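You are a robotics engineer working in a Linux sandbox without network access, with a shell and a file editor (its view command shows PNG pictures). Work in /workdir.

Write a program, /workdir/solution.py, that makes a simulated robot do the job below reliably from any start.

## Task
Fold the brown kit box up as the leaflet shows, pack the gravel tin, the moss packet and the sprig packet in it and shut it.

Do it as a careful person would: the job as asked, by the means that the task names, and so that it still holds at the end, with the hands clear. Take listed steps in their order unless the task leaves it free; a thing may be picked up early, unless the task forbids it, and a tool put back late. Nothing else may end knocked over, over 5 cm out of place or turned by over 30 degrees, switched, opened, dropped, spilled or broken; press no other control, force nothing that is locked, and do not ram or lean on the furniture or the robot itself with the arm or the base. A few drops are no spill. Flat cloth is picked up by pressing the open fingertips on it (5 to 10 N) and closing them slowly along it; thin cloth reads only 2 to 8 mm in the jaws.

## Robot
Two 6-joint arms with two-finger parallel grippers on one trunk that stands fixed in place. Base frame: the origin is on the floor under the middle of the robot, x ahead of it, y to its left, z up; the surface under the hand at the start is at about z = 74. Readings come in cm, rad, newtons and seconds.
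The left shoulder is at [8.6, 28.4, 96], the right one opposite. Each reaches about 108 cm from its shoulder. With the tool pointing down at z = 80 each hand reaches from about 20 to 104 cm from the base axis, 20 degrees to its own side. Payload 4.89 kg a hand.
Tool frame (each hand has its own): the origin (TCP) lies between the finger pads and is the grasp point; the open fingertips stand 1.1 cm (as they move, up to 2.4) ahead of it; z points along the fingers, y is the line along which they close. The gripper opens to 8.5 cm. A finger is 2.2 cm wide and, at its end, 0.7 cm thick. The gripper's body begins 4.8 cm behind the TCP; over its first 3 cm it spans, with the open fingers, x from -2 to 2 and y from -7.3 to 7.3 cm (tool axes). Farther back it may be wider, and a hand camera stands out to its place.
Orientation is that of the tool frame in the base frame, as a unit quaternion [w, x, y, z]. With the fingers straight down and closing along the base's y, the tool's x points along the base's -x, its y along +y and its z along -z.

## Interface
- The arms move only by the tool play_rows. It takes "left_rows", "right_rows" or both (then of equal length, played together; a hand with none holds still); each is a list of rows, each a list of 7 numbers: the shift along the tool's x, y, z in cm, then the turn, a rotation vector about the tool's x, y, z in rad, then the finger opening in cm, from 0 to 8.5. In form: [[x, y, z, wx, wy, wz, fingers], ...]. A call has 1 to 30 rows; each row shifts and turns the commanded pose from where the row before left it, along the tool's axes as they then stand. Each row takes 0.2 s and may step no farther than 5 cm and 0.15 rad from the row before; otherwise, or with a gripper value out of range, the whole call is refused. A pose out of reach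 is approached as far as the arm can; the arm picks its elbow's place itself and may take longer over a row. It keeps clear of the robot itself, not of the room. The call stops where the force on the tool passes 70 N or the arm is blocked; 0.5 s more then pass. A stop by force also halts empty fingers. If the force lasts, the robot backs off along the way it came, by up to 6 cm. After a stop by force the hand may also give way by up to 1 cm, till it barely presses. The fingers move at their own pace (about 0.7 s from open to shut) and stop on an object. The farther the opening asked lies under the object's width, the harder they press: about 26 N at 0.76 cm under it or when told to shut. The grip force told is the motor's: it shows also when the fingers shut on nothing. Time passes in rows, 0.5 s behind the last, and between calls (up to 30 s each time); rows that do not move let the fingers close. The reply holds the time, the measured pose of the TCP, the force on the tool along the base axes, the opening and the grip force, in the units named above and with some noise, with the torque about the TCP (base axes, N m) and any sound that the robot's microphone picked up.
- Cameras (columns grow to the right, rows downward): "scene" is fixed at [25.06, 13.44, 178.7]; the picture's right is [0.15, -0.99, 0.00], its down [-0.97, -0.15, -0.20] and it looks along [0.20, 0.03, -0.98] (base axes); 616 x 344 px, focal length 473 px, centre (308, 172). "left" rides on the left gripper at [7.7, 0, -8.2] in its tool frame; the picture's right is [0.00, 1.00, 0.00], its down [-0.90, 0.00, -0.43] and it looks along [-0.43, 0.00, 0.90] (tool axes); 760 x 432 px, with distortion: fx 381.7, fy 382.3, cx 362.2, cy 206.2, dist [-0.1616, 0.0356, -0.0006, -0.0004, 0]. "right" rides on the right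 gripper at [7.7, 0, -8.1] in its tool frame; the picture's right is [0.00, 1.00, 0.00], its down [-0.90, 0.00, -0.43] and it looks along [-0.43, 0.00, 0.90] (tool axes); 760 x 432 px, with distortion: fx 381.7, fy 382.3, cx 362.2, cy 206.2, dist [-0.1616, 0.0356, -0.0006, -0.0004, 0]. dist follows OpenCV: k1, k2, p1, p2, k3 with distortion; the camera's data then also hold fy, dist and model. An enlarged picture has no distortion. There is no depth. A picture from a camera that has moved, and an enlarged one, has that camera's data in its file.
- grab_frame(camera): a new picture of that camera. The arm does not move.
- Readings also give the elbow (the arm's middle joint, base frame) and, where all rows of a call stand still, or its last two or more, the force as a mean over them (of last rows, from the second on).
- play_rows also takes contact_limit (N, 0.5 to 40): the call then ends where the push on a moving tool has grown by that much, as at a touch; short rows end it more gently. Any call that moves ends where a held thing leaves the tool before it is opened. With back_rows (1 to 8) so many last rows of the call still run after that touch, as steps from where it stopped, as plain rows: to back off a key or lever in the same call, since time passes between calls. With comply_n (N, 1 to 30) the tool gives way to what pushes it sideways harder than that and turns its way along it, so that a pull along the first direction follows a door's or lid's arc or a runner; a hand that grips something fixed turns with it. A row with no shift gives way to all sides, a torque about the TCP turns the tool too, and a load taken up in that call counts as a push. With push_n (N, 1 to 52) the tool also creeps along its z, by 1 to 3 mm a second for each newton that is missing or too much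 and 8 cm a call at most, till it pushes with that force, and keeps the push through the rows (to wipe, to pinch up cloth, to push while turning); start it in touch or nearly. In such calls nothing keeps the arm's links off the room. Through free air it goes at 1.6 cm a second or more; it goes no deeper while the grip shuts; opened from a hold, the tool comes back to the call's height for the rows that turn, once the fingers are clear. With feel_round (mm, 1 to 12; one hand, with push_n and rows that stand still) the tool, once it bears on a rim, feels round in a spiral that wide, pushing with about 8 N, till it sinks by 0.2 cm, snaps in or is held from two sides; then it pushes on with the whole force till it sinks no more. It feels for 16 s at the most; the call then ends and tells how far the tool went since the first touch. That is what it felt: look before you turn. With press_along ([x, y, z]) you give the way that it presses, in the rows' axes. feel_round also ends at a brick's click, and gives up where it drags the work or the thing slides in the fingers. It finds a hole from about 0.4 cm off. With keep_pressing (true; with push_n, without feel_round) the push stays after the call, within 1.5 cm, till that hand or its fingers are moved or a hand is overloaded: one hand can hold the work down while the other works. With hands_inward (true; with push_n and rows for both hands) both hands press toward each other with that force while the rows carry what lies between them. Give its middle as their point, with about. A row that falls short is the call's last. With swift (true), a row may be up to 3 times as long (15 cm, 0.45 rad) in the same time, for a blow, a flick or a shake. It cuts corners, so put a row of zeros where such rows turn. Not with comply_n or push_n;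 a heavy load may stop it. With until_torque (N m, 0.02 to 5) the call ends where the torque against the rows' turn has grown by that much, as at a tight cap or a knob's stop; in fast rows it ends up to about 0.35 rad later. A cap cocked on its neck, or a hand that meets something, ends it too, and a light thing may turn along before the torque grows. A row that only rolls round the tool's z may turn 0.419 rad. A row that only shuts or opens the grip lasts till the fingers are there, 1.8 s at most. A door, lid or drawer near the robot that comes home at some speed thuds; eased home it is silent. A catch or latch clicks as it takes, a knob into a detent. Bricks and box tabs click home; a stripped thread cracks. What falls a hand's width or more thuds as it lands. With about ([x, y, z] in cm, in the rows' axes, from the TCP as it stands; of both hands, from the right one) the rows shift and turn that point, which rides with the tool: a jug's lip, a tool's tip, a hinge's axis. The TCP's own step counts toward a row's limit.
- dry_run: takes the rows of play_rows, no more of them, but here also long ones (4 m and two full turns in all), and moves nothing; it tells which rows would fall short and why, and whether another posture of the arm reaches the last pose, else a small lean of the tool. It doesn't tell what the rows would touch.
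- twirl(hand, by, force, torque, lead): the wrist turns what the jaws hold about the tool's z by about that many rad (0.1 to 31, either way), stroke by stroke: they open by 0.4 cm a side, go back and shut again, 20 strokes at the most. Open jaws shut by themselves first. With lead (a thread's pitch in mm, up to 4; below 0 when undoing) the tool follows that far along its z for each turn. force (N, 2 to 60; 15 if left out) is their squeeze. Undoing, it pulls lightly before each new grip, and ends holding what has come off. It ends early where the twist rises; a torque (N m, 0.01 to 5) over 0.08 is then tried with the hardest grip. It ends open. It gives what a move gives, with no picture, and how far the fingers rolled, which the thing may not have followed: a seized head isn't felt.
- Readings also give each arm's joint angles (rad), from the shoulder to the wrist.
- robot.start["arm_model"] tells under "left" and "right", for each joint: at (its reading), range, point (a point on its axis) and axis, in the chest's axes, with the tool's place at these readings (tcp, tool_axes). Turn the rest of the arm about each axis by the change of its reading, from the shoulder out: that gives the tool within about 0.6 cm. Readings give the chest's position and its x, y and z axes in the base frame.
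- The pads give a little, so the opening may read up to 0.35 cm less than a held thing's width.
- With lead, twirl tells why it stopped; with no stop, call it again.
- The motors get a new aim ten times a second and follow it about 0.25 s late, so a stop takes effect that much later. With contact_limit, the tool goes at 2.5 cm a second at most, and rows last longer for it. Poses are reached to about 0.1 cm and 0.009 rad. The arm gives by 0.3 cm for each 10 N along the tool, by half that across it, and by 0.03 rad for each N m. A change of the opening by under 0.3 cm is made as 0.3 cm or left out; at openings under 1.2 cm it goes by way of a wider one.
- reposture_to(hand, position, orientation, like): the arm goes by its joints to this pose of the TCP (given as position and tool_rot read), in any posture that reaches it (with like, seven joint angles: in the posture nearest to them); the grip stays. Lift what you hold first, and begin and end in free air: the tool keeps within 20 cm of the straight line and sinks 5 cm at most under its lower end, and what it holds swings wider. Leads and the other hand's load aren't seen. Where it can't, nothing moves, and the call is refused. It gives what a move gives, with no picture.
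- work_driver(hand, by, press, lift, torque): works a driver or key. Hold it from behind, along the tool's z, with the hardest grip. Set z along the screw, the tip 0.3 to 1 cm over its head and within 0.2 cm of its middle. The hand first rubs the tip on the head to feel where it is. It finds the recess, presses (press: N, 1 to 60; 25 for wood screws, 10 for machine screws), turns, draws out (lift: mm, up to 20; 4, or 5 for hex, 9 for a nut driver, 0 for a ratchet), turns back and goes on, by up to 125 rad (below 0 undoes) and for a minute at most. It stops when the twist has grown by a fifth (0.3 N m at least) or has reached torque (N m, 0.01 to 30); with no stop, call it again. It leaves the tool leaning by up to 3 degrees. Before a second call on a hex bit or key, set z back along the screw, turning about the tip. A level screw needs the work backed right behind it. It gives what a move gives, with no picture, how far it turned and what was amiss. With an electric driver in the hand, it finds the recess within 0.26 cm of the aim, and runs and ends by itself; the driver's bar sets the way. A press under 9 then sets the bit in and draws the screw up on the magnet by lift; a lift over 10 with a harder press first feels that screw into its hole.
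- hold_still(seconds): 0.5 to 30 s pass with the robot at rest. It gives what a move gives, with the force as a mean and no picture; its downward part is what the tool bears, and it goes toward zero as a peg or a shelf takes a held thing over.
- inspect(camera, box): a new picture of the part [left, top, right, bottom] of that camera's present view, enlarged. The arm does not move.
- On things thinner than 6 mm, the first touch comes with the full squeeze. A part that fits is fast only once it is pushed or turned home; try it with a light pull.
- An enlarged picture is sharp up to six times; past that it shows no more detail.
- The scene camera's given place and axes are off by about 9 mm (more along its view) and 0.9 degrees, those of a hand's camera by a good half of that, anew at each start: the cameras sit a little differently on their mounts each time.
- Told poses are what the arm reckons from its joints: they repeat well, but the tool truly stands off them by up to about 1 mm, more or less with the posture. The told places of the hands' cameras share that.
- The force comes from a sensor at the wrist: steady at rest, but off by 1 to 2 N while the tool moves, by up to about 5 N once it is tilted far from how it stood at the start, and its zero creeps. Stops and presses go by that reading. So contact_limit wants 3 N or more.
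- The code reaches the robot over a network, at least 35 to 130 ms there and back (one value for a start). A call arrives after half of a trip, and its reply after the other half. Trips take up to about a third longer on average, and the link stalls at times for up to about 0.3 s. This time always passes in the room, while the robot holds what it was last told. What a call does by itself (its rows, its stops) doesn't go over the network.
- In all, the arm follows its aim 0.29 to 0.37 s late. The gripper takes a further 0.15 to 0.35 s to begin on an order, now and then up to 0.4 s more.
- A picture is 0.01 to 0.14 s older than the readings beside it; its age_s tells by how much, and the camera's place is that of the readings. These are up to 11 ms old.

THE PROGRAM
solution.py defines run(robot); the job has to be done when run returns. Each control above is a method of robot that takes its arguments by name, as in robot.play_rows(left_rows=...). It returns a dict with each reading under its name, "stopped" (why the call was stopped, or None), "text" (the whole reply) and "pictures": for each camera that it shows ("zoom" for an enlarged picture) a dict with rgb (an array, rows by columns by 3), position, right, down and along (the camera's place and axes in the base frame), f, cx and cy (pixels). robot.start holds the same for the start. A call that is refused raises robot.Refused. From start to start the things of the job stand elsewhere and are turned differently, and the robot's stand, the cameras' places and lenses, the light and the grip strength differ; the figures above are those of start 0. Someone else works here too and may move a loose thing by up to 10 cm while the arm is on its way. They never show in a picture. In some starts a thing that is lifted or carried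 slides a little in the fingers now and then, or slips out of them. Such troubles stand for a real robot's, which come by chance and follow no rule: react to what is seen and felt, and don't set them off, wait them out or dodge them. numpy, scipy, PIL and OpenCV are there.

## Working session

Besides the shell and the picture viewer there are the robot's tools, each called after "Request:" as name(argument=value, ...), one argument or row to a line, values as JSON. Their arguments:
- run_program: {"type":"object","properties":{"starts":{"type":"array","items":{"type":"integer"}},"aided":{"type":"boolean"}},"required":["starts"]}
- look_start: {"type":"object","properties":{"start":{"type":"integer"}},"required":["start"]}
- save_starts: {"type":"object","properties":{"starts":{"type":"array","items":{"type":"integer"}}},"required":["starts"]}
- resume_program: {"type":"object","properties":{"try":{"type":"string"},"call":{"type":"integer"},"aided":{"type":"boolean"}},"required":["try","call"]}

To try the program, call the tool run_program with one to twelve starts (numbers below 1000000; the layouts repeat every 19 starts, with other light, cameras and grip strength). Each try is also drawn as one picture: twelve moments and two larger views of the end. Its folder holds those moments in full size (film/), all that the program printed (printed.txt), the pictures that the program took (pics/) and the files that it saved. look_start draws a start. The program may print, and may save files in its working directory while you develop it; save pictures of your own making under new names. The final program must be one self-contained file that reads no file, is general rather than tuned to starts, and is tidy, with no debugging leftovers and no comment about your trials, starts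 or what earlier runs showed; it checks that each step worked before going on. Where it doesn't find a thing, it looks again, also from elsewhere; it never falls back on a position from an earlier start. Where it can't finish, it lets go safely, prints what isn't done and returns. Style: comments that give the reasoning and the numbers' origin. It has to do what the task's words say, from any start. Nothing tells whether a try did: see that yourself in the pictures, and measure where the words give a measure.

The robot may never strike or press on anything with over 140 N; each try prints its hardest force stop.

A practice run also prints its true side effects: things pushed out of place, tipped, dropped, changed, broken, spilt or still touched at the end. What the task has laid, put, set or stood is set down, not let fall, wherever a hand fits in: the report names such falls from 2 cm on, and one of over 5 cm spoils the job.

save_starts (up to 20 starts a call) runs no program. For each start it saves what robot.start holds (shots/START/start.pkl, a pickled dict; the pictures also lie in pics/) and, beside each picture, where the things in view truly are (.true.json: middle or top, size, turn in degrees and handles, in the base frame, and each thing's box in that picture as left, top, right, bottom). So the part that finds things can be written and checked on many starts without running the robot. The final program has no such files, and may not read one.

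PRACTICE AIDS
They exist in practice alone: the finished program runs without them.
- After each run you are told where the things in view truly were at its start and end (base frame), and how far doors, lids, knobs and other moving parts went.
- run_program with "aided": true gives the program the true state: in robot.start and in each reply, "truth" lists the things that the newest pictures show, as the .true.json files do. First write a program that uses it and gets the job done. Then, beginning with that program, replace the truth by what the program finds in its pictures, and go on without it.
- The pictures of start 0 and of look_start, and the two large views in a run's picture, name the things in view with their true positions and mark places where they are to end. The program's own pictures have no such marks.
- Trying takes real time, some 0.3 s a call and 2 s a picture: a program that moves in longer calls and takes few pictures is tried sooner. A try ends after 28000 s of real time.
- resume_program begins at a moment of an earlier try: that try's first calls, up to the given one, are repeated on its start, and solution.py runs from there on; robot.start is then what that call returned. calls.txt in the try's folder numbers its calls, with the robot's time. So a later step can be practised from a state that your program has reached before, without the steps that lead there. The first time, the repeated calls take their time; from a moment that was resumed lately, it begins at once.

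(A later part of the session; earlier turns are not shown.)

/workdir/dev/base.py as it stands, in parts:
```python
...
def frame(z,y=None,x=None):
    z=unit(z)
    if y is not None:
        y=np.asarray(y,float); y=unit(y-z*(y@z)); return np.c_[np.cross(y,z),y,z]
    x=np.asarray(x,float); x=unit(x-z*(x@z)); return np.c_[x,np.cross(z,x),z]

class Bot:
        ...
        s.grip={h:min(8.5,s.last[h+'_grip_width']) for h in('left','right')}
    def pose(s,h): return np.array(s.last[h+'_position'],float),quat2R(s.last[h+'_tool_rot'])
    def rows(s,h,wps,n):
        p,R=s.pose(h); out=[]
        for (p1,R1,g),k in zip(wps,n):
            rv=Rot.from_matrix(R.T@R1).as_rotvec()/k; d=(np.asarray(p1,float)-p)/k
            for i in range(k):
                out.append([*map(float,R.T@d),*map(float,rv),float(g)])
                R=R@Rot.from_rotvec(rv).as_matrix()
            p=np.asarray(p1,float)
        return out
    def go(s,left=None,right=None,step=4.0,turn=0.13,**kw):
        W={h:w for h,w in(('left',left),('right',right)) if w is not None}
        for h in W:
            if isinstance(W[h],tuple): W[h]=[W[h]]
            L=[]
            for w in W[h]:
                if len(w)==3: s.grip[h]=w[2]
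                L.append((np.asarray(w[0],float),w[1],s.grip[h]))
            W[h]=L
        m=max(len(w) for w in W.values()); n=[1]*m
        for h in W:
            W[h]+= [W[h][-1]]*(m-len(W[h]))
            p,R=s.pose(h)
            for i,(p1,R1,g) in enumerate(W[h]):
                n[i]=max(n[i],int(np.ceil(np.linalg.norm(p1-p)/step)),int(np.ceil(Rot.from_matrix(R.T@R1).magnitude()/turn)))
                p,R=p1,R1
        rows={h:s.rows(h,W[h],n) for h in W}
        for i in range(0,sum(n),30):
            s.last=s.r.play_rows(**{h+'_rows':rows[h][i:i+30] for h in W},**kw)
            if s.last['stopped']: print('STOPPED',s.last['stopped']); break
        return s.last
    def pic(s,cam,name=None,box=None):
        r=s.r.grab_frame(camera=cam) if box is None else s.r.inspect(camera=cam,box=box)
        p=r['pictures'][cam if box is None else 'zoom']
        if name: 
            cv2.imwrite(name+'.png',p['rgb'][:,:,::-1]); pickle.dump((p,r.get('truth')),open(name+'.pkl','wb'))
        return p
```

```bash
cd /workdir; cat > dev/mont.py <<'E'
import sys,glob,os
from PIL import Image,ImageDraw
# usage: mont.py rundir|- cols scale names...
d=sys.argv[1]
if d=='-': d=sorted(glob.glob('/workdir/runs/*/'),key=os.path.getmtime)[-1]
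elif not os.path.isdir(d): d=glob.glob(f'/workdir/runs/{int(d):03d}_*')[0]
cols=int(sys.argv[2]); sc=float(sys.argv[3]); fs=[]
for n in sys.argv[4:]: fs+=sorted(glob.glob(os.path.join(d,n+'.png')))
ims=[Image.open(f).convert('RGB') for f in fs]
w=int(max(i.size[0] for i in ims)*sc); h=int(max(i.size[1] for i in ims)*sc)
W=Image.new('RGB',(w*cols,h*((len(ims)+cols-1)//cols)))
for k,(i,f) in enumerate(zip(ims,fs)):
    s=min(w/i.size[0],h/i.size[1])
    i=i.resize((int(i.size[0]*s),int(i.size[1]*s)),Image.LANCZOS); ImageDraw.Draw(i).text((4,4),os.path.basename(f)[:-4],fill=(255,255,0)); W.paste(i,((k%cols)*w,(k//cols)*h))
W.save('/workdir/pics/m.png'); print(d,W.size)
E
python3 dev/mont.py - 2 1 'g*'
```

```text
/workdir/runs/004_start0/ (1520, 1302)
```

View /workdir/pics/m.png

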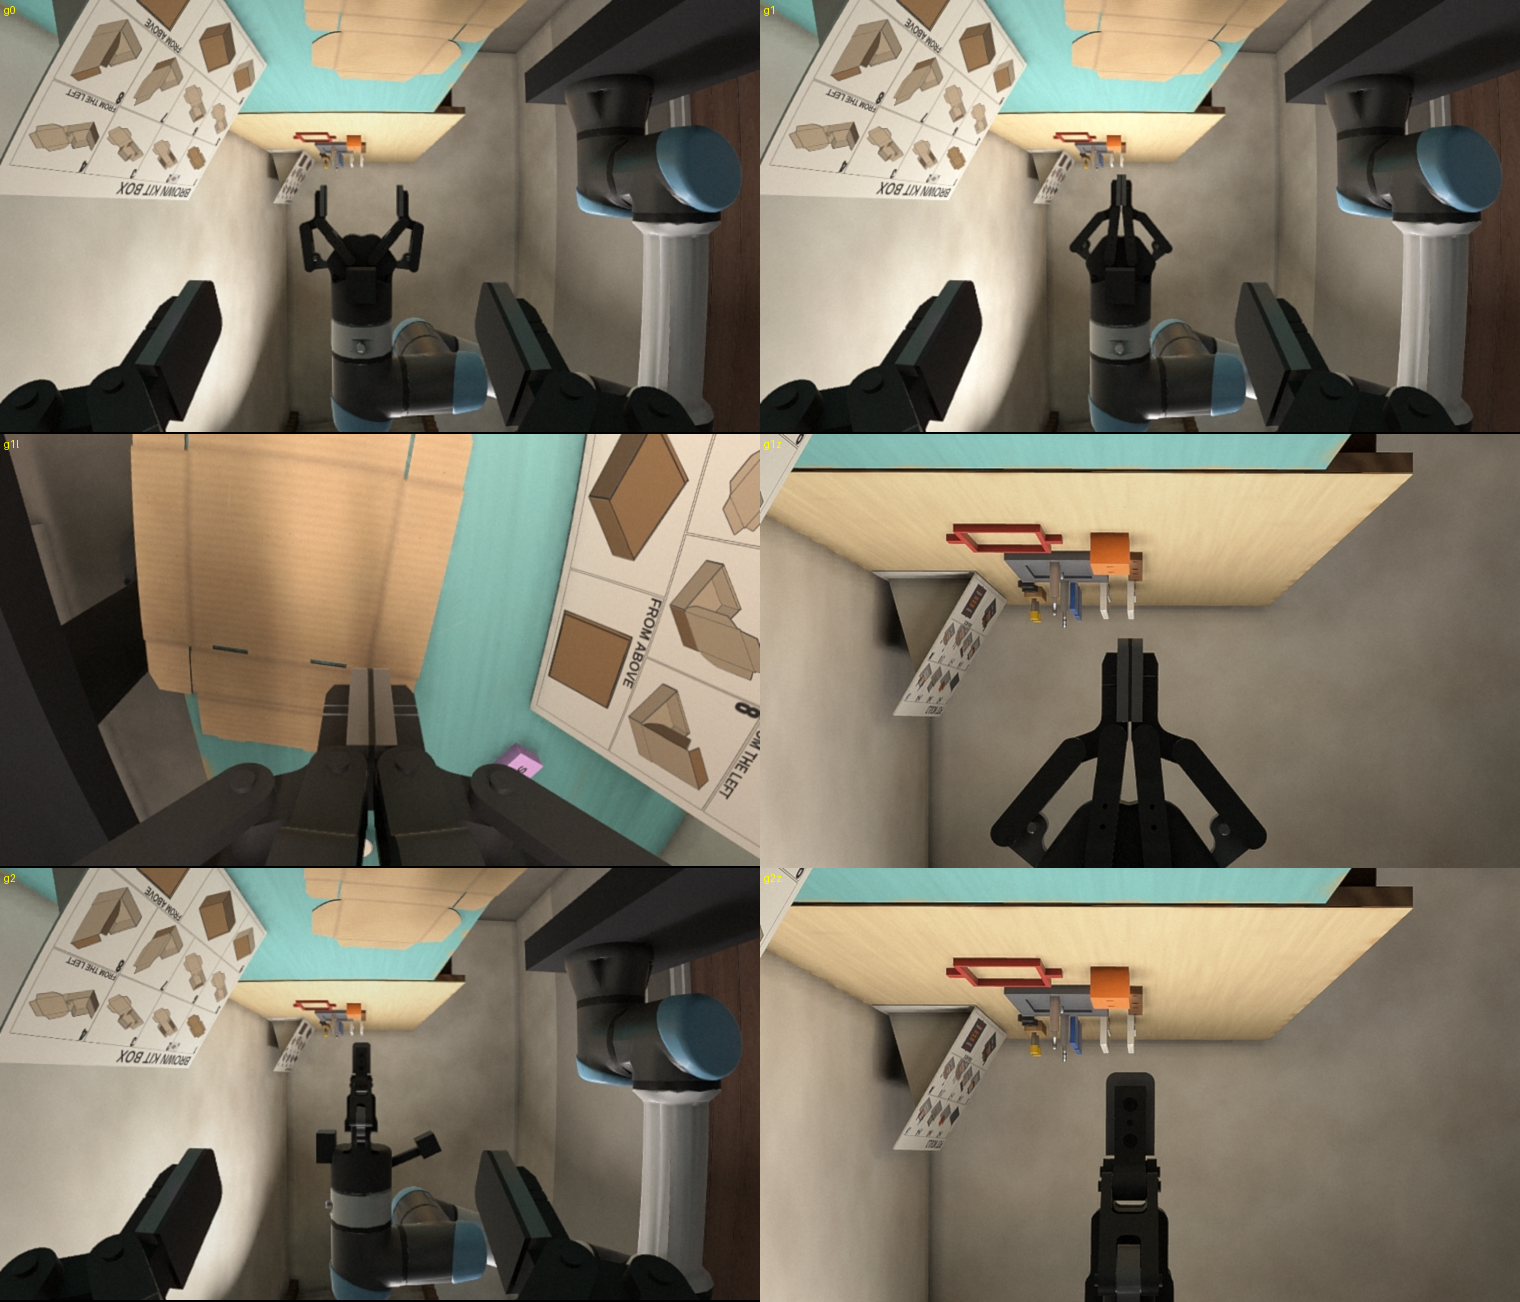

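```bash
cd /workdir; cat > dev/rect.py <<'E'
import pickle,numpy as np,cv2
def project(p,P):
    d=np.asarray(P,float)-p['position']
    z=d@p['along']; x=(d@p['right'])/z; y=(d@p['down'])/z
    if 'dist' in p and p['dist'] is not None:
        k1,k2,p1,p2,k3=p['dist']; r2=x*x+y*y; s=1+k1*r2+k2*r2*r2+k3*r2**3
        x,y=x*s+2*p1*x*y+p2*(r2+2*x*x),y*s+p1*(r2+2*y*y)+2*p2*x*y
    return np.stack([p['f']*x+p['cx'],p.get('fy',p['f'])*y+p['cy']],-1)
if __name__=='__main__':
    out=[]
    for i in range(3):
        p,tr=pickle.load(open(f'runs/004_start0/blank{i}.pkl','rb'))
        a=np.radians(-8.4); c=np.array([42.5,22.5]); S=24
        X,Y=np.meshgrid(np.arange(-17,17,1/S),np.arange(-23,40,1/S),indexing='ij')
        P=np.stack([c[0]+np.cos(a)*X-np.sin(a)*Y,c[1]+np.sin(a)*X+np.cos(a)*Y,0*X+74.3],-1)
        uv=project(p,P).astype(np.float32)
        im=cv2.remap(p['rgb'],uv[...,0],uv[...,1],cv2.INTER_CUBIC)[:,:,::-1].copy()
        for x in range(-15,17,5): cv2.line(im,(0,(x+17)*S),(im.shape[1],(x+17)*S),(255,0,0),1)
        for y in range(-20,40,5): cv2.line(im,((y+23)*S,0),((y+23)*S,im.shape[0]),(255,0,0),1); cv2.putText(im,str(y),((y+23)*S,15),0,0.5,(255,255,255))
        out.append(im)
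    cv2.imwrite('pics/m.png',np.vstack([out[0],out[2]]))
E
python3 dev/rect.py
```

```text
(no output)
```

View /workdir/pics/m.png

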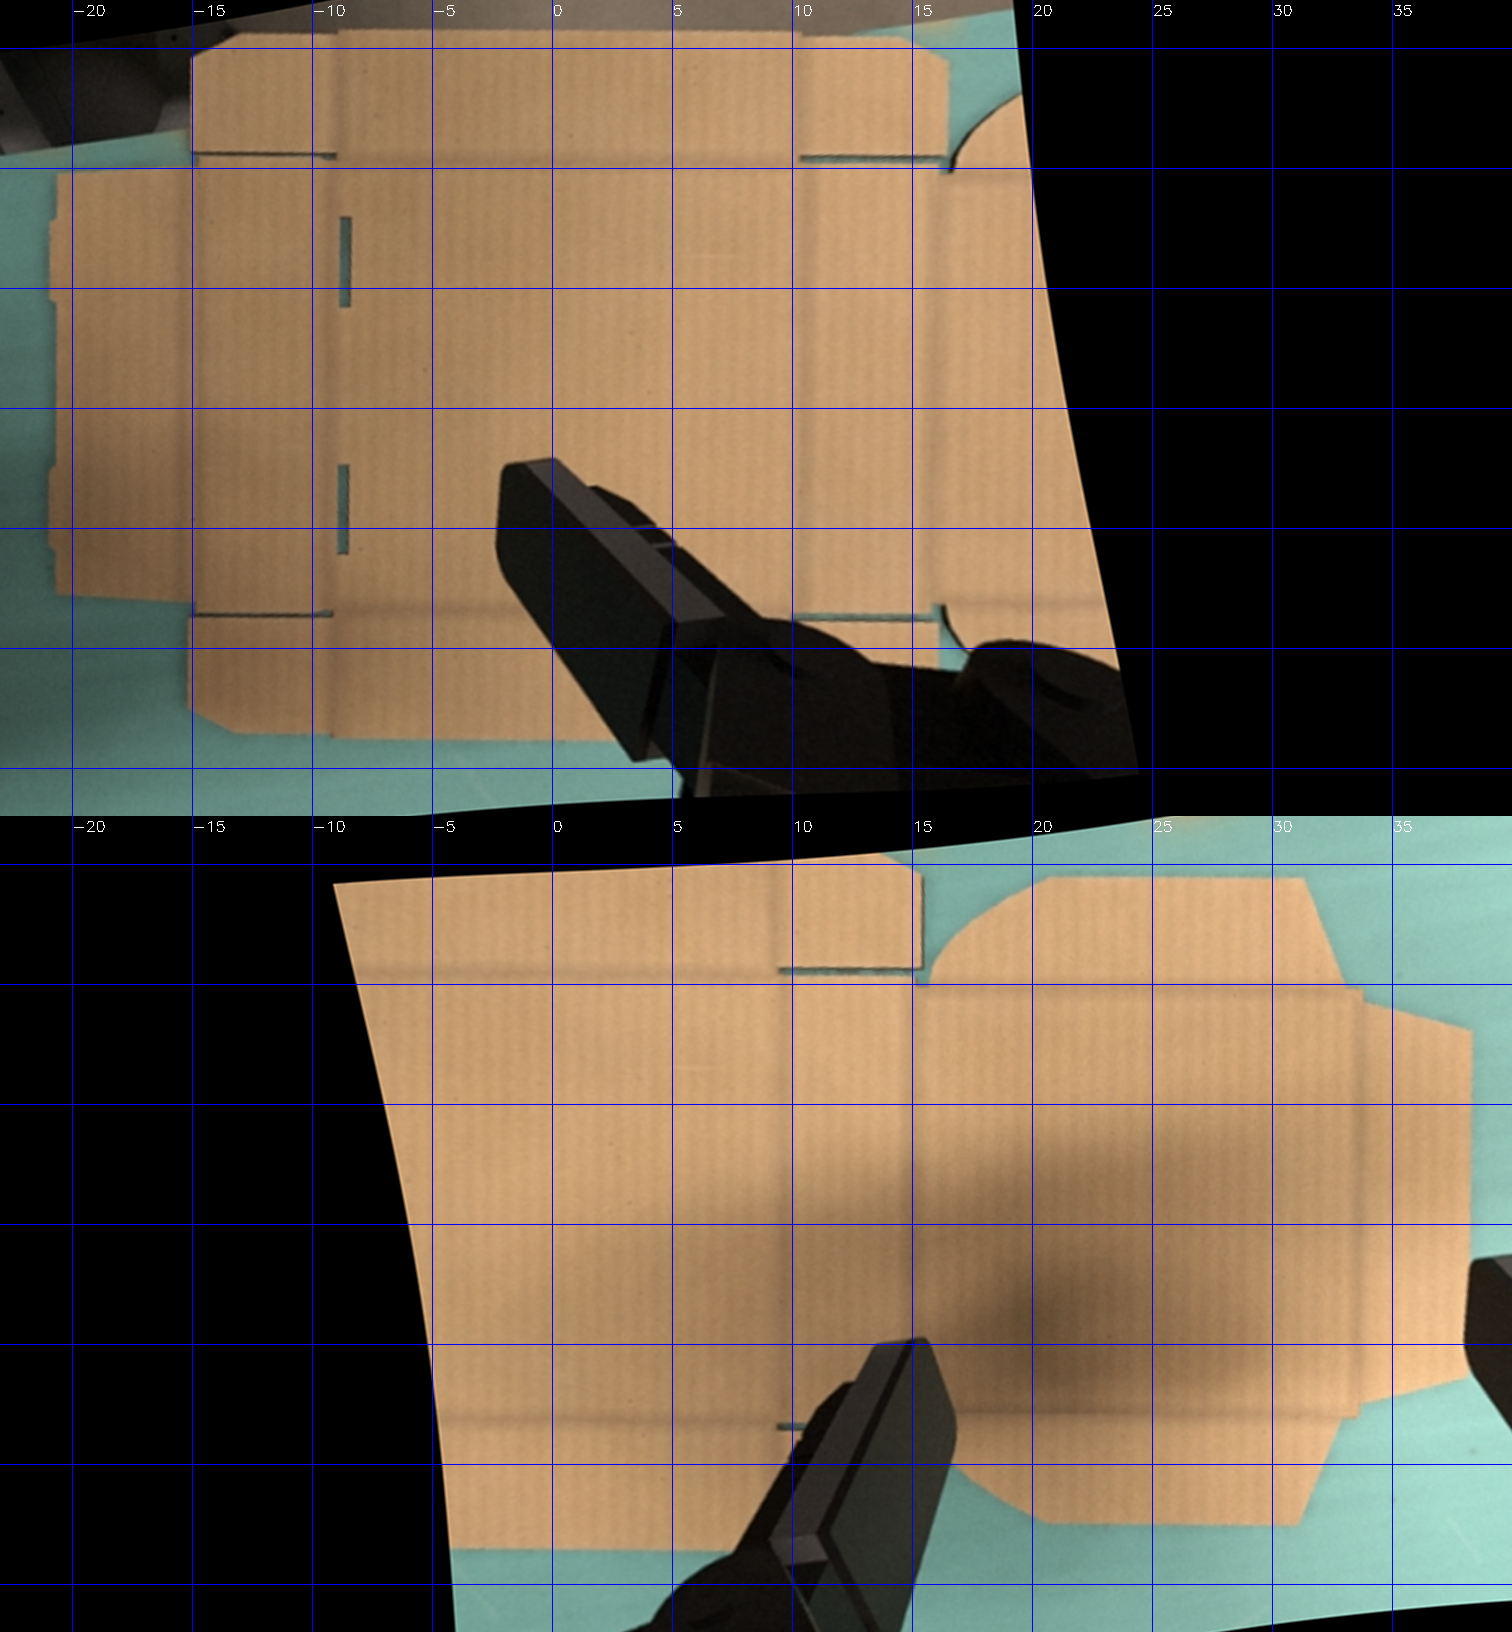

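```bash
cd /workdir; cat >> dev/base.py <<'E'

PIV={'back wall':(0,9.65),'front wall':(0,-9.65),'left side':(-9.15,0),'right side':(9.15,0)}
FLAT={'back wall':((0,12.3),(0,9.65)),'front wall':((0,-12.3),(0,-9.65)),'inner wall':((0,-18.26),(0,-15.63)),'left back ear':((-11.8,12.27),(-11.86,9.35)),
'left front ear':((-11.8,-12.27),(-11.86,-9.35)),'left lid wing':((-10.77,24.5),(-8.67,24.15)),'left side':((-11.8,0),(-9.15,0)),'lid':((0,24.12),(0,14.95)),'lid flap':((0,35.47),(0,33.25)),
'right back ear':((11.8,12.27),(11.86,9.35)),'right front ear':((11.8,-12.27),(11.86,-9.35)),'right lid wing':((10.77,24.5),(8.67,24.15)),'right side':((11.8,0),(9.15,0)),'wall top':((0,-15.3),(0,-14.96))}
def things(r):
    t=r['truth']
    if isinstance(t,dict): t=t['things']
    return {x['name'].replace('brown kit box ',''):x for x in t}
class Box:
    def __init__(s,c,a): s.c=np.array([c[0],c[1],74.0]); s.a=a; s.R=Rot.from_euler('z',a).as_matrix()
    def P(s,x,y,z): return s.c+s.R@np.array([x,y,z],float)
    def F(s,z,y=None,x=None): return s.R@frame(z,y,x)
    def inv(s,p): return s.R.T@(np.asarray(p)-s.c)
def true_box(r,flat=False):
    T=things(r); A=[(0,0)]; B=[T['brown kit box']['centre'][:2]]
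    for n,t in T.items():
        if flat and n in FLAT: A+=list(FLAT[n]); B+=[t['centre'][:2],t['pivot'][:2]]
        elif n in PIV: A.append(PIV[n]); B.append(t['pivot'][:2])
    A=np.array(A,float);B=np.array(B,float); a=A-A.mean(0); b=B-B.mean(0)
    ang=np.arctan2((a[:,0]*b[:,1]-a[:,1]*b[:,0]).sum(),(a*b).sum()) if len(A)>2 else np.radians(T['brown kit box']['yaw'])
    R=np.array([[np.cos(ang),-np.sin(ang)],[np.sin(ang),np.cos(ang)]])
    return Box(B.mean(0)-R@A.mean(0),ang)
SH={'left side':'LS','right side':'RS','left front ear':'LFE','right front ear':'RFE','left back ear':'LBE','right back ear':'RBE','front wall':'FW','wall top':'WT','inner wall':'IW','back wall':'BW','lid':'LID','left lid wing':'LW','right lid wing':'RW','lid flap':'FL'}
def state(r,B=None):
    T=things(r); s=' '.join(f"{v}={T[k]['now']:.0f}" for k,v in SH.items() if k in T and abs(T[k]['now'])>0.4)
    if 'brown kit box' in T:
        t=T['brown kit box']; s+=f" | {t['centre']} {t['yaw']:.0f} t{t['tilt']}"
    return s
def rep(b,B,tag,hands=('left','right')):
    r=b.last; s=f'{tag:8s}'
    for h in hands: s+=f" {h[0]}:{B.inv(r[h+'_position'])} F{B.R.T@np.array(r[h+'_wrist_force'])}"
    snd=[l for l in r['text'].split('\n') if 'sound' in l.lower() or 'heard' in l.lower()]
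    print(s,state(r),*snd)
E
cat > dev/t1.py <<'E'
def run(robot):
    b=Bot(robot); B=true_box(robot.start,True); print(B.c,np.degrees(B.a))
    t=np.radians(30)
    Rh=B.F([0,-np.sin(t),-np.cos(t)],y=[1,0,0])
    Rf=B.F([0,0,-1],y=[0,1,0])
    b.go(left=(B.P(0,8,8),Rh,8.5),right=(B.P(16,-6,10),Rf,0))
    b.go(left=(B.P(0,8,2.3),Rh),right=(B.P(16.2,-6,3.2),Rf))
    rep(b,B,'above')
    b.go(right=(B.P(16.2,-6,2.0),Rf),step=0.1,contact_limit=3); rep(b,B,'rtouch'); print(b.last['text'])
    z=B.inv(b.pose('right')[0])[2]
    b.go(right=(B.P(16.2,-6,z+0.15),Rf)); rep(b,B,'rup')
    b.go(left=(B.P(0,8,1),Rh),step=0.1,contact_limit=4); rep(b,B,'ltouch')
    b.last=robot.play_rows(left_rows=[[0,0,0,0,0,0,8.5]]*5,push_n=20,keep_pressing=True,press_along=list(Rh.T@[0,0,-1])); rep(b,B,'press')
    b.pic('scene','s0'); b.pic('right','r0')
    for x in np.arange(15.9,15.35,-0.1):
        b.go(right=(B.P(x,-6,z+0.15),Rf)); rep(b,B,'in')
    L=5.3-0.1
    for k,th in enumerate([3,6,10,15,20,30,40,50,60]):
        a=np.radians(th)
        b.go(right=(B.P(9.15+L*np.cos(a)+1.1,-6,z+0.15+L*np.sin(a)),Rf),step=0.3); rep(b,B,f'{th}')
    b.pic('scene','s1'); b.pic('right','r1'); b.pic('left','l1')
    b.go(right=(B.P(18,-6,7),Rf),step=0.5); rep(b,B,'away')
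    b.last=robot.hold_still(seconds=5); rep(b,B,'5s')
    b.pic('scene','s2'); b.pic('right','r2')
E
cat dev/base.py dev/t1.py > solution.py
```

```text
(no output)
```

Request:
run_program(
  starts=[0],
  aided=true,
)

```text
start 0: the program ran to its end; ended at 37 s after 30 calls; force stops 0; side effects: refill is still touched; picture: runs/005_start0/film.png
truly, at the start (base frame, cm): brown kit box middle [42.5, 22.5, 74.1], turned -8.0 degrees; gravel tin middle [48.6, -15.0, 75.0], turned -128.0 degrees; brown kit box inside top [42.5, 22.7, 74.3], turned -8.0 degrees; moss packet middle [36.6, -18.9, 75.0], turned 28.0 degrees; sprig packet middle [67.0, -2.5, 75.0], turned -123.0 degrees; leaflet middle [77.9, 28.3, 87.3], turned -91.0 degrees; brown kit box right lid wing middle [56.8, 45.1, 74.1], turned to 0.0 degrees (shut 90.0, open 0.0); brown kit box right back ear middle [56.0, 32.9, 74.1], turned to 0.0 degrees (shut 90.0, open 0.0); brown kit box lid middle [46.0, 46.4, 74.1], turned to 0.0 degrees (shut 90.0, open 0.0); brown kit box back wall middle [44.3, 34.7, 74.1], turned to -0.0 degrees (shut 90.0, open 0.0); brown kit box right side middle [54.2, 20.8, 74.1], turned to 0.0 degrees (shut 90.0, open 0.0); brown kit box lid flap middle [47.7, 57.6, 74.1], turned to 0.0 degrees (shut 90.0, open 0.0); brown kit box right front ear middle [52.4, 8.6, 74.1], turned to -0.0 degrees (shut 90.0, open 0.0); brown kit box left lid wing middle [35.4, 48.3, 74.1], turned to 0.0 degrees (shut 90.0, open 0.0); brown kit box left back ear middle [32.6, 36.4, 74.1], turned to 0.0 degrees (shut 90.0, open 0.0); brown kit box inner wall middle [39.8, 4.4, 74.1], turned to -0.0 degrees (shut 90.0, open 0.0)
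truly, at the end (base frame, cm): brown kit box middle [42.5, 22.5, 74.1], turned -8.0 degrees; gravel tin middle [48.6, -15.0, 75.0], turned -128.0 degrees; brown kit box inside top [42.5, 22.7, 74.3], turned -8.0 degrees; moss packet middle [36.6, -18.9, 75.0], turned 28.0 degrees; sprig packet middle [67.0, -2.5, 75.0], turned -123.0 degrees; brown kit box back wall middle [44.3, 34.7, 74.1], turned to 0.1 degrees (shut 90.0, open 0.0); brown kit box right side middle [54.2, 20.8, 74.2], turned to 0.4 degrees (shut 90.0, open 0.0); brown kit box right front ear middle [52.4, 8.7, 74.2], turned to -0.0 degrees (shut 90.0, open 0.0); brown kit box right back ear middle [56.0, 32.9, 74.2], turned to 0.1 degrees (shut 90.0, open 0.0); brown kit box left back ear middle [32.6, 36.4, 74.2], turned to 0.1 degrees (shut 90.0, open 0.0); brown kit box left side middle [30.8, 24.3, 74.2], turned to 0.1 degrees (shut 90.0, open 0.0); brown kit box lid middle [46.0, 46.4, 74.1], turned to -0.1 degrees (shut 90.0, open 0.0); brown kit box right lid wing middle [56.8, 45.1, 74.2], turned to -0.0 degrees (shut 90.0, open 0.0); brown kit box left lid wing middle [35.4, 48.3, 74.1], turned to 0.0 degrees (shut 90.0, open 0.0); brown kit box front wall middle [40.7, 10.3, 74.2], turned to -0.0 degrees (shut 90.0, open 0.0); brown kit box wall top middle [40.2, 7.4, 74.2], turned to -0.0 degrees (shut 90.0, open 0.0)
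truly, parts that move: brown kit box right lid wing turns from 90 (shut) to 0 (open) degrees: 0 at the start, 0 to 0 on the way, -0 at the end; brown kit box right back ear turns from 90 (shut) to 0 (open) degrees: 0 at the start, 0 to 0.1 on the way, 0.1 at the end; brown kit box lid turns from 90 (shut) to 0 (open) degrees: 0 at the start, -0.1 to 0 on the way, -0.1 at the end; brown kit box back wall turns from 90 (shut) to 0 (open) degrees: -0 at the start, -0 to 0.1 on the way, 0.1 at the end; brown kit box right side turns from 90 (shut) to 0 (open) degrees: 0 at the start, 0 to 0.7 on the way, 0.4 at the end; brown kit box lid flap turns from 90 (shut) to 0 (open) degrees: 0 at the start, 0 to 0 on the way, 0 at the end; brown kit box right front ear turns from 90 (shut) to 0 (open) degrees: -0 at the start, -0 to -0 on the way, -0 at the end; brown kit box left lid wing turns from 90 (shut) to 0 (open) degrees: 0 at the start, 0 to 0 on the way, 0 at the end
  | [42.5, 22.5, 74.1] -8 t0
STOPPED stopped in row 7 (left hand): the force on the tool changed by as much as was asked; the commanded pose now lies on the row's line, as far along as the tool got
ltouch   l:[-0.02  8.01  1.8 ] F[-0.22  1.48  0.2 ] r:[16.13 -6.01  2.47] F[ 0.11 -0.08  0.2 ]  | [42.5, 22.5, 74.1] -8 t0
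press    l:[-0.01  8.    1.72] F[-3.15 -1.28 20.4 ] r:[16.11 -6.03  2.5 ] F[0.1  0.01 0.2 ]  | [42.5, 22.5, 74.1] -8 t0
in       l:[-0.01  8.    1.72] F[-2.85 -1.94 20.2 ] r:[15.98 -6.    2.53] F[-0.11  0.08 -0.1 ]  | [42.5, 22.5, 74.1] -8 t0
in       l:[-0.01  8.    1.72] F[-2.59 -1.6  20.5 ] r:[15.69 -5.96  2.46] F[ 0.03 -0.2   0.  ]  | [42.5, 22.5, 74.1] -8 t0
in       l:[-0.01  8.    1.72] F[-3.23 -1.39 20.4 ] r:[15.77 -6.01  2.5 ] F[ 0.28  0.14 -0.1 ]  | [42.5, 22.5, 74.1] -8 t0
in       l:[-0.01  8.    1.72] F[-2.82 -1.43 20.2 ] r:[15.6  -5.99  2.54] F[0.49 0.07 0.1 ]  | [42.5, 22.5, 74.1] -8 t0
in       l:[-0.01  8.    1.72] F[-3.16 -1.18 20.4 ] r:[15.49 -6.04  2.44] F[ 1.25 -0.22  0.2 ]  | [42.5, 22.5, 74.1] -8 t0
in       l:[-0.01  8.    1.72] F[-2.82 -1.43 20.6 ] r:[15.45 -5.95  2.57] F[ 2.1 -0.5  0.1] RS=1 | [42.5, 22.5, 74.1] -8 t0
3        l:[-0.01  8.    1.72] F[-2.81 -1.53 20.5 ] r:[15.32 -5.99  2.7 ] F[-0.49 -0.07  0.2 ]  | [42.5, 22.5, 74.1] -8 t0
6        l:[-0.01  8.01  1.72] F[-2.89 -0.93 20.2 ] r:[15.5  -6.03  3.07] F[0.18 0.13 0.1 ]  | [42.5, 22.5, 74.1] -8 t0
10       l:[0.   8.01 1.72] F[-2.65 -1.2  20.7 ] r:[15.33 -6.08  3.41] F[ 0.3   0.04 -0.5 ]  | [42.5, 22.5, 74.1] -8 t0
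15       l:[0.   8.01 1.72] F[-2.75 -1.22 20.  ] r:[15.32 -5.92  3.77] F[ 0.17 -0.48  0.1 ]  | [42.5, 22.5, 74.1] -8 t0
20       l:[0.   8.01 1.72] F[-2.68 -1.   20.  ] r:[15.15 -6.    4.34] F[ 0.23 -0.17  0.1 ]  | [42.5, 22.5, 74.1] -8 t0
30       l:[0.   8.01 1.72] F[-2.81 -0.82 20.  ] r:[14.73 -6.06  5.06] F[ 0.31 -0.05 -0.4 ]  | [42.5, 22.5, 74.1] -8 t0
40       l:[0.   8.01 1.72] F[-2.82 -0.72 20.4 ] r:[14.17 -5.96  5.86] F[ 0.41 -0.04  0.1 ]  | [42.5, 22.5, 74.1] -8 t0
50       l:[0.   8.01 1.72] F[-2.45 -1.17 20.4 ] r:[13.64 -6.03  6.51] F[ 0.34 -0.25 -0.1 ]  | [42.5, 22.5, 74.1] -8 t0
60       l:[0.   8.01 1.72] F[-2.61 -0.79 20.4 ] r:[12.87 -5.97  6.95] F[ 0.16 -0.38  0.1 ]  | [42.5, 22.5, 74.1] -8 t0
away     l:[0.01 8.01 1.72] F[-2.58 -0.99 20.5 ] r:[18.   -5.99  7.07] F[-0.03  0.2   0.  ]  | [42.5, 22.5, 74.1] -8 t0
5s       l:[0.01 8.01 1.72] F[-2.33 -0.65 20.2 ] r:[18.01 -5.99  7.09] F[-0.18 -0.13 -0.1 ]  | [42.5, 22.5, 74.1] -8 t0
```

```bash
cd /workdir; python3 dev/mont.py - 2 1 's?' 'r?' 'l?'
```

```text
/workdir/runs/005_start0/ (1520, 1728)
```

View /workdir/pics/m.png

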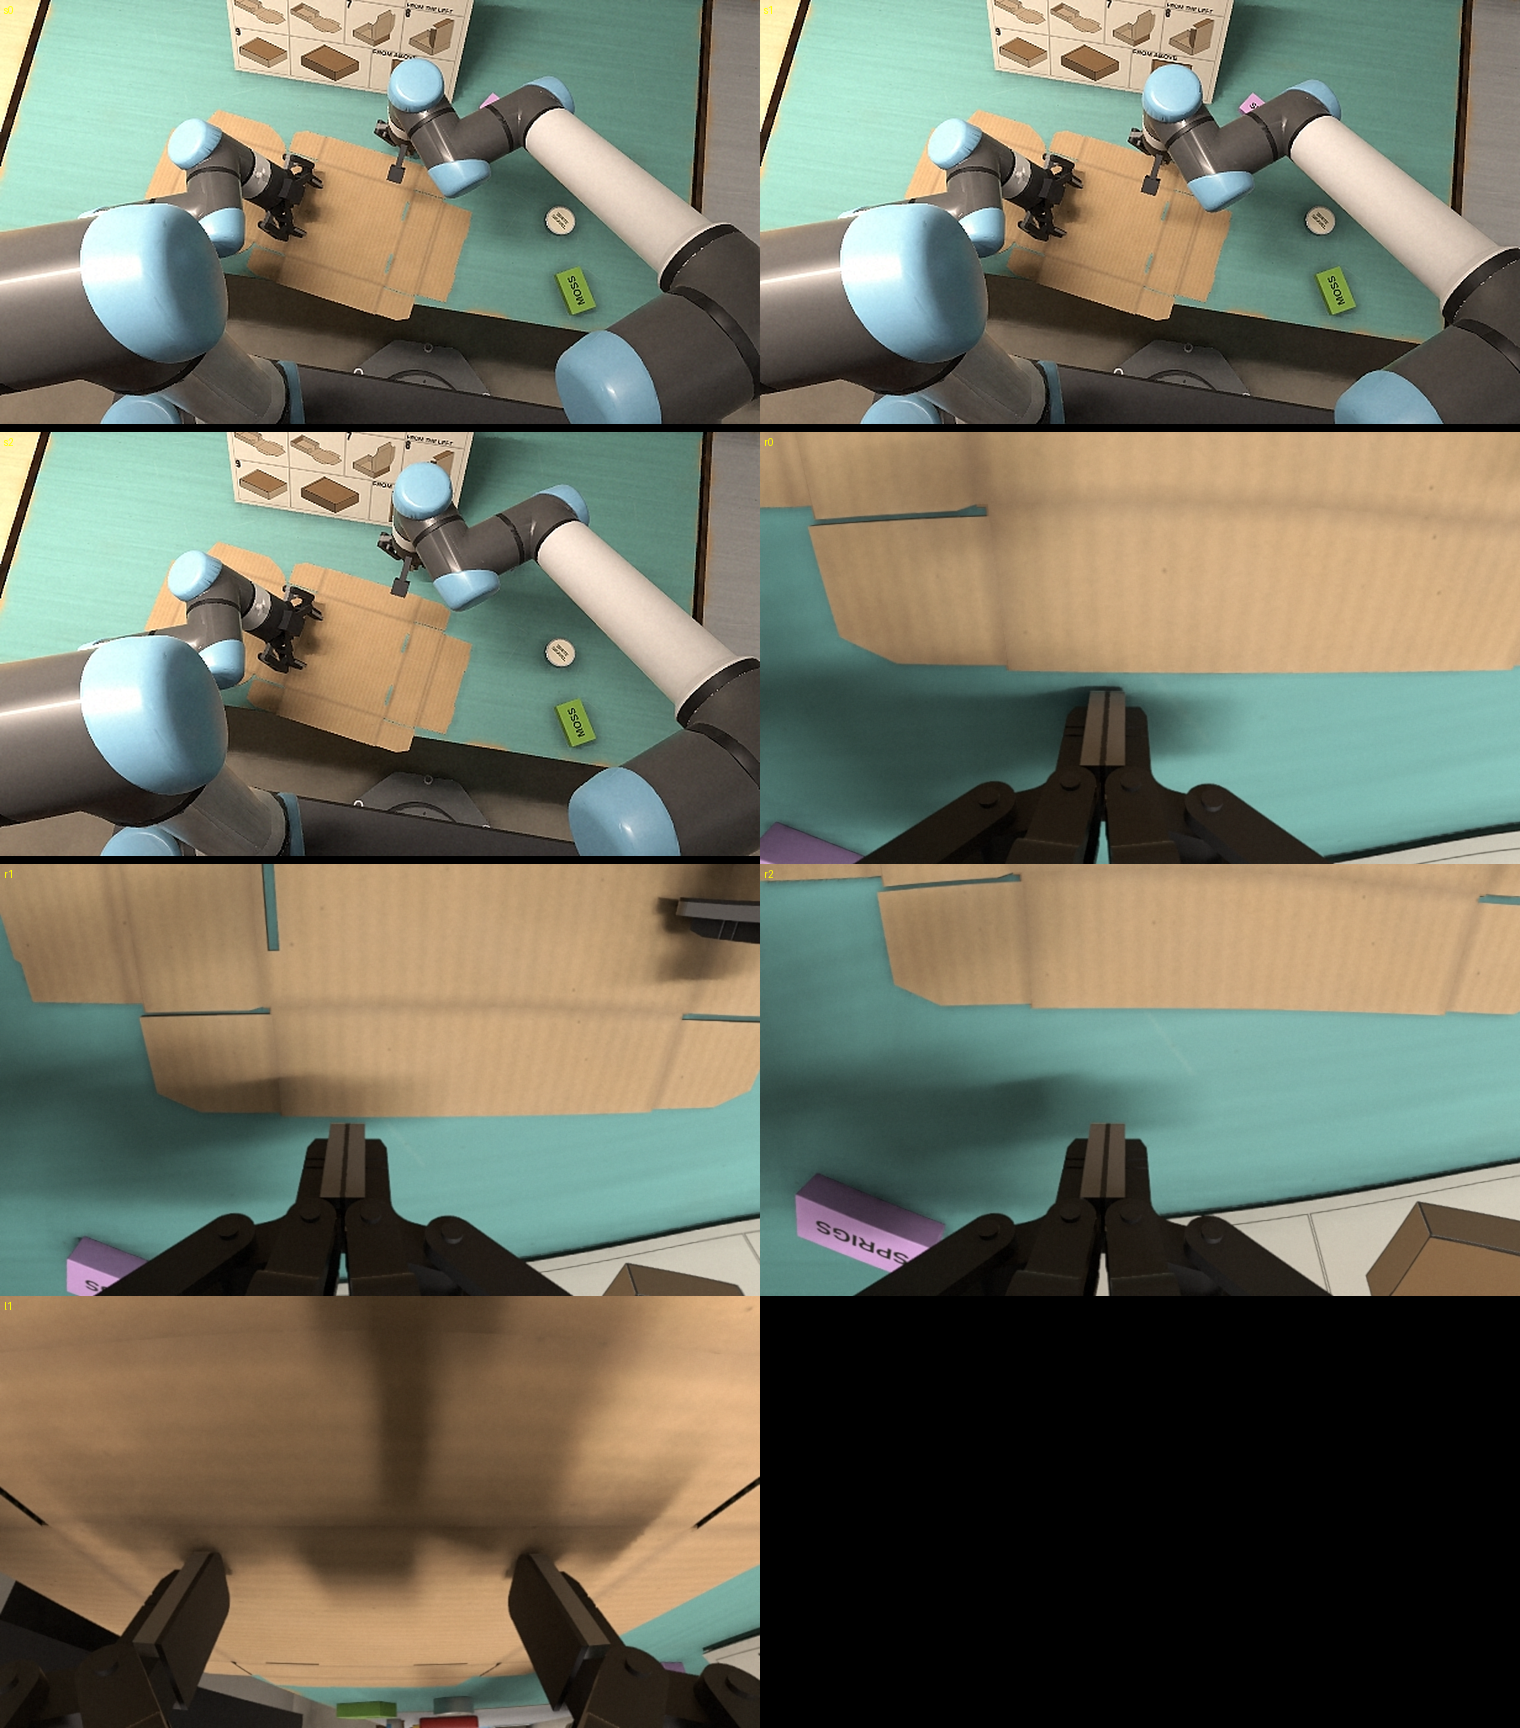

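```bash
cd /workdir; head -8 runs/005_start0/printed.txt | cut -c1-220; grep -v -E "^(left|right|chest|time)" runs/005_start0/printed.txt | head -8 | cut -c1-250
python3 - <<'E'
import re
s=open('dev/base.py').read()
s=s.replace("""    def pose(s,h): return""","""        s.cmd={h:s.pose(h) for h in s.grip}
    def sync(s,*hs):
        for h in hs: s.cmd[h]=s.pose(h)
    def pose(s,h): return""")
s=s.replace("p,R=s.pose(h); out=[]","p,R=s.cmd[h]; out=[]")
s=s.replace("""            p,R=s.pose(h)
            for i,(p1""","""            p,R=s.cmd[h]
            for i,(p1""")
s=s.replace("""            if s.last['stopped']: print('STOPPED',s.last['stopped']); break
""","""            if s.last['stopped']:
                if 'as much as was asked' not in s.last['stopped']: print('STOPPED',s.last['stopped'])
                s.sync(*W); break
        else:
            for h in W: s.cmd[h]=W[h][-1][:2]
""")
s=s.replace("""    def pic(s""","""    def press(s,h,f,d=(0,0,-1),n=5):
        R=s.cmd[h][1]
        s.last=s.r.play_rows(**{h+'_rows':[[0,0,0,0,0,0,s.grip[h]]]*n},push_n=f,keep_pressing=True,press_along=[float(v) for v in R.T@np.array(d,float)])
        s.sync(h)
    def wait(s,t=0.5):
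        s.last=s.r.hold_still(seconds=t)
    def pic(s""")
open('dev/base.py','w').write(s)
E
cat > dev/t1.py <<'E'
def run(robot):
    b=Bot(robot); B=true_box(robot.start,True); print(B.c,np.degrees(B.a))
    t=np.radians(30)
    Rh=B.F([0,-np.sin(t),-np.cos(t)],y=[1,0,0])
    Rf=B.F([0,0,-1],y=[0,1,0])
    b.go(left=(B.P(0,8,8),Rh,8.5),right=(B.P(16,-6,10),Rf,0))
    b.go(left=(B.P(0,8,2.3),Rh),right=(B.P(16.2,-6,3.2),Rf))
    b.go(left=(B.P(0,8,1),Rh),step=0.1,contact_limit=4)
    b.press('left',25); rep(b,B,'press')
    b.pic('scene')
    R=['right']
    for z in (2.5,2.4,2.35,2.3):
        b.go(right=(B.P(16.2,-6,z),Rf)); rep(b,B,f'z{z}',R)
    z=2.4
    b.go(right=(B.P(16.2,-6,z),Rf))
    for x in (15.6,15.5,15.4,15.3,15.2):
        b.go(right=(B.P(x,-6,z),Rf)); rep(b,B,f'in{x}',R)
    L=5.3-0.35
    for k,th in enumerate([2,4,6,10,15,20,30,40,50,60]):
        a=np.radians(th)
        b.go(right=(B.P(9.15+L*np.cos(a)+1.1,-6,z+L*np.sin(a)),Rf),step=0.3); rep(b,B,f'{th}',R)
    b.go(right=(B.P(18,-6,7),Rf),step=0.5); rep(b,B,'away',R)
    b.wait(5); rep(b,B,'5s',R)
E
cat dev/base.py dev/t1.py > solution.py
```

```text
[42.49 22.5  74.  ] -8.428382869250356
above    l:[-0.04  8.    2.26] F[-1.1   1.96 -0.8 ] r:[16.25 -6.03  3.18] F[-0.03  0.2   0.3 ]  | [42.5, 22.5, 74.1] -8 t0
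STOPPED stopped in row 11 (right hand): the force on the tool changed by as much as was asked; the commanded pose now lies on the row's line, as far along as the tool got
rtouch   l:[-0.05  8.01  2.28] F[-0.56  1.74 -0.9 ] r:[16.25 -5.99  2.35] F[-0.1  -0.01  0.3 ]  | [42.5, 22.5, 74.1] -8 t0
time_s: 7.4
left_position: [43.62, 30.43, 76.28]
left_tool_rot: [0.171, 0.732, 0.63, -0.198]
left_wrist_force: [-0.3, 1.8, -0.9]
[42.49 22.5  74.  ] -8.428382869250356
above    l:[-0.04  8.    2.26] F[-1.1   1.96 -0.8 ] r:[16.25 -6.03  3.18] F[-0.03  0.2   0.3 ]  | [42.5, 22.5, 74.1] -8 t0
STOPPED stopped in row 11 (right hand): the force on the tool changed by as much as was asked; the commanded pose now lies on the row's line, as far along as the tool got
rtouch   l:[-0.05  8.01  2.28] F[-0.56  1.74 -0.9 ] r:[16.25 -5.99  2.35] F[-0.1  -0.01  0.3 ]  | [42.5, 22.5, 74.1] -8 t0
stopped in row 11 (right hand): the force on the tool changed by as much as was asked; the commanded pose now lies on the row's line, as far along as the tool got
rup      l:[-0.05  8.01  2.28] F[-0.46  1.75 -0.4 ] r:[16.12 -6.03  2.47] F[-0.2  -0.03  0.1 ]  | [42.5, 22.5, 74.1] -8 t0
STOPPED stopped in row 7 (left hand): the force on the tool changed by as much as was asked; the commanded pose now lies on the row's line, as far along as the tool got
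ltouch   l:[-0.02  8.01  1.8 ] F[-0.22  1.48  0.2 ] r:[16.13 -6.01  2.47] F[ 0.11 -0.08  0.2 ]  | [42.5, 22.5, 74.1] -8 t0
```

Request:
run_program(
  starts=[0],
  aided=true,
)

```text
start 0: the program ran to its end; ended at 36 s after 27 calls; force stops 0; side effects: refill is still touched; picture: runs/006_start0/film.png
truly, at the start (base frame, cm): brown kit box middle [42.5, 22.5, 74.1], turned -8.0 degrees; gravel tin middle [48.6, -15.0, 75.0], turned -128.0 degrees; brown kit box inside top [42.5, 22.7, 74.3], turned -8.0 degrees; moss packet middle [36.6, -18.9, 75.0], turned 28.0 degrees; sprig packet middle [67.0, -2.5, 75.0], turned -123.0 degrees; leaflet middle [77.9, 28.3, 87.3], turned -91.0 degrees; brown kit box right lid wing middle [56.8, 45.1, 74.1], turned to 0.0 degrees (shut 90.0, open 0.0); brown kit box right back ear middle [56.0, 32.9, 74.1], turned to 0.0 degrees (shut 90.0, open 0.0); brown kit box lid middle [46.0, 46.4, 74.1], turned to 0.0 degrees (shut 90.0, open 0.0); brown kit box back wall middle [44.3, 34.7, 74.1], turned to -0.0 degrees (shut 90.0, open 0.0); brown kit box right side middle [54.2, 20.8, 74.1], turned to 0.0 degrees (shut 90.0, open 0.0); brown kit box lid flap middle [47.7, 57.6, 74.1], turned to 0.0 degrees (shut 90.0, open 0.0); brown kit box right front ear middle [52.4, 8.6, 74.1], turned to -0.0 degrees (shut 90.0, open 0.0); brown kit box left lid wing middle [35.4, 48.3, 74.1], turned to 0.0 degrees (shut 90.0, open 0.0); brown kit box left back ear middle [32.6, 36.4, 74.1], turned to 0.0 degrees (shut 90.0, open 0.0); brown kit box inner wall middle [39.8, 4.4, 74.1], turned to -0.0 degrees (shut 90.0, open 0.0)
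truly, at the end (base frame, cm): brown kit box middle [42.5, 22.5, 74.1], turned -9.0 degrees; gravel tin middle [48.6, -15.0, 75.0], turned -128.0 degrees; brown kit box inside top [42.5, 22.7, 74.3], turned -9.0 degrees; moss packet middle [36.6, -18.9, 75.0], turned 28.0 degrees; sprig packet middle [67.0, -2.5, 75.0], turned -123.0 degrees; brown kit box back wall middle [44.3, 34.7, 74.1], turned to 0.1 degrees (shut 90.0, open 0.0); brown kit box right side middle [54.2, 20.8, 74.2], turned to 1.1 degrees (shut 90.0, open 0.0); brown kit box right front ear middle [52.3, 8.7, 74.2], turned to -0.0 degrees (shut 90.0, open 0.0); brown kit box right back ear middle [56.0, 32.9, 74.2], turned to 0.1 degrees (shut 90.0, open 0.0); brown kit box left back ear middle [32.6, 36.4, 74.2], turned to 0.1 degrees (shut 90.0, open 0.0); brown kit box left side middle [30.8, 24.3, 74.2], turned to 0.1 degrees (shut 90.0, open 0.0); brown kit box lid middle [46.1, 46.4, 74.2], turned to -0.1 degrees (shut 90.0, open 0.0); brown kit box right lid wing middle [56.8, 45.1, 74.2], turned to 0.0 degrees (shut 90.0, open 0.0); brown kit box left lid wing middle [35.5, 48.4, 74.2], turned to -0.0 degrees (shut 90.0, open 0.0); brown kit box front wall middle [40.6, 10.3, 74.2], turned to -0.0 degrees (shut 90.0, open 0.0); brown kit box wall top middle [40.2, 7.4, 74.2], turned to -0.0 degrees (shut 90.0, open 0.0)
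truly, parts that move: brown kit box right lid wing turns from 90 (shut) to 0 (open) degrees: 0 at the start, 0 to 0 on the way, 0 at the end; brown kit box right back ear turns from 90 (shut) to 0 (open) degrees: 0 at the start, 0 to 0.1 on the way, 0.1 at the end; brown kit box lid turns from 90 (shut) to 0 (open) degrees: 0 at the start, -0.1 to 0 on the way, -0.1 at the end; brown kit box back wall turns from 90 (shut) to 0 (open) degrees: -0 at the start, -0 to 0.1 on the way, 0.1 at the end; brown kit box right side turns from 90 (shut) to 0 (open) degrees: 0 at the start, 0 to 1.4 on the way, 1.1 at the end; brown kit box lid flap turns from 90 (shut) to 0 (open) degrees: 0 at the start, 0 to 0 on the way, 0 at the end; brown kit box right front ear turns from 90 (shut) to 0 (open) degrees: -0 at the start, -0 to -0 on the way, -0 at the end; brown kit box left lid wing turns from 90 (shut) to 0 (open) degrees: 0 at the start, 0 to 0 on the way, -0 at the end
[42.49 22.5  74.  ] -8.428382869250356
press    l:[0.01 7.99 1.7 ] F[-4.19 -2.44 23.5 ] r:[16.15 -6.04  3.28] F[-0.14  0.28  0.3 ]  | [42.5, 22.5, 74.1] -8 t0
z2.5     r:[16.13 -6.07  2.58] F[-0.1  -0.01  0.2 ]  | [42.5, 22.5, 74.1] -8 t0
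z2.4     r:[16.21 -6.08  2.53] F[-0.62  0.11  0.2 ]  | [42.5, 22.5, 74.1] -8 t0
z2.35    r:[16.14 -5.96  2.45] F[-0.18 -0.13  0.1 ]  | [42.5, 22.5, 74.1] -8 t0
z2.3     r:[16.14 -6.    2.37] F[ 0.1   0.01 -0.2 ]  | [42.5, 22.5, 74.1] -8 t0
in15.6   r:[15.52 -6.01  2.43] F[ 0.52 -0.12  0.3 ]  | [42.5, 22.5, 74.1] -8 t0
in15.5   r:[15.49 -6.06  2.48] F[ 0.14 -0.28  0.  ]  | [42.5, 22.5, 74.1] -8 t0
in15.4   r:[15.47 -6.03  2.53] F[3.93 0.08 0.1 ]  | [42.5, 22.5, 74.1] -8 t0
in15.3   r:[15.45 -6.04  2.53] F[ 6.2  -0.19  0.3 ]  | [42.5, 22.5, 74.1] -8 t0
in15.2   r:[15.44 -6.05  2.53] F[ 6.29 -0.18  0.1 ]  | [42.5, 22.5, 74.1] -9 t0
2        r:[15.41 -6.05  2.72] F[ 5.67 -0.07  0.3 ] RS=1 | [42.5, 22.5, 74.1] -9 t0
4        r:[15.13 -6.01  2.77] F[ 0.4   0.06 -0.2 ] RS=1 | [42.5, 22.5, 74.1] -9 t0
6        r:[15.12 -6.04  2.99] F[0.07 0.21 0.2 ] RS=1 | [42.5, 22.5, 74.1] -9 t0
10       r:[15.06 -6.01  3.35] F[ 0.07 -0.49 -0.4 ] RS=1 | [42.5, 22.5, 74.1] -9 t0
15       r:[15.03 -6.04  3.71] F[-0.23  0.17 -0.1 ] RS=1 | [42.5, 22.5, 74.1] -9 t0
20       r:[14.86 -6.05  4.18] F[ 0.36 -0.35  0.3 ] RS=1 | [42.5, 22.5, 74.1] -9 t0
30       r:[14.54 -6.08  4.94] F[ 0.11 -0.08  0.2 ] RS=1 | [42.5, 22.5, 74.1] -9 t0
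40       r:[14.04 -6.06  5.65] F[-0.08 -0.11  0.  ] RS=1 | [42.5, 22.5, 74.1] -9 t0
50       r:[13.48 -6.04  6.23] F[0.2  0.03 0.1 ] RS=1 | [42.5, 22.5, 74.1] -9 t0
60       r:[12.71 -6.    6.73] F[-0.08 -0.11  0.  ] RS=1 | [42.5, 22.5, 74.1] -9 t0
away     r:[18.03 -6.    7.07] F[-0.11  0.08  0.3 ] RS=1 | [42.5, 22.5, 74.1] -9 t0
5s       r:[17.98 -6.01  7.1 ] F[-0.4  -0.06  0.1 ] RS=1 | [42.5, 22.5, 74.1] -9 t0
```

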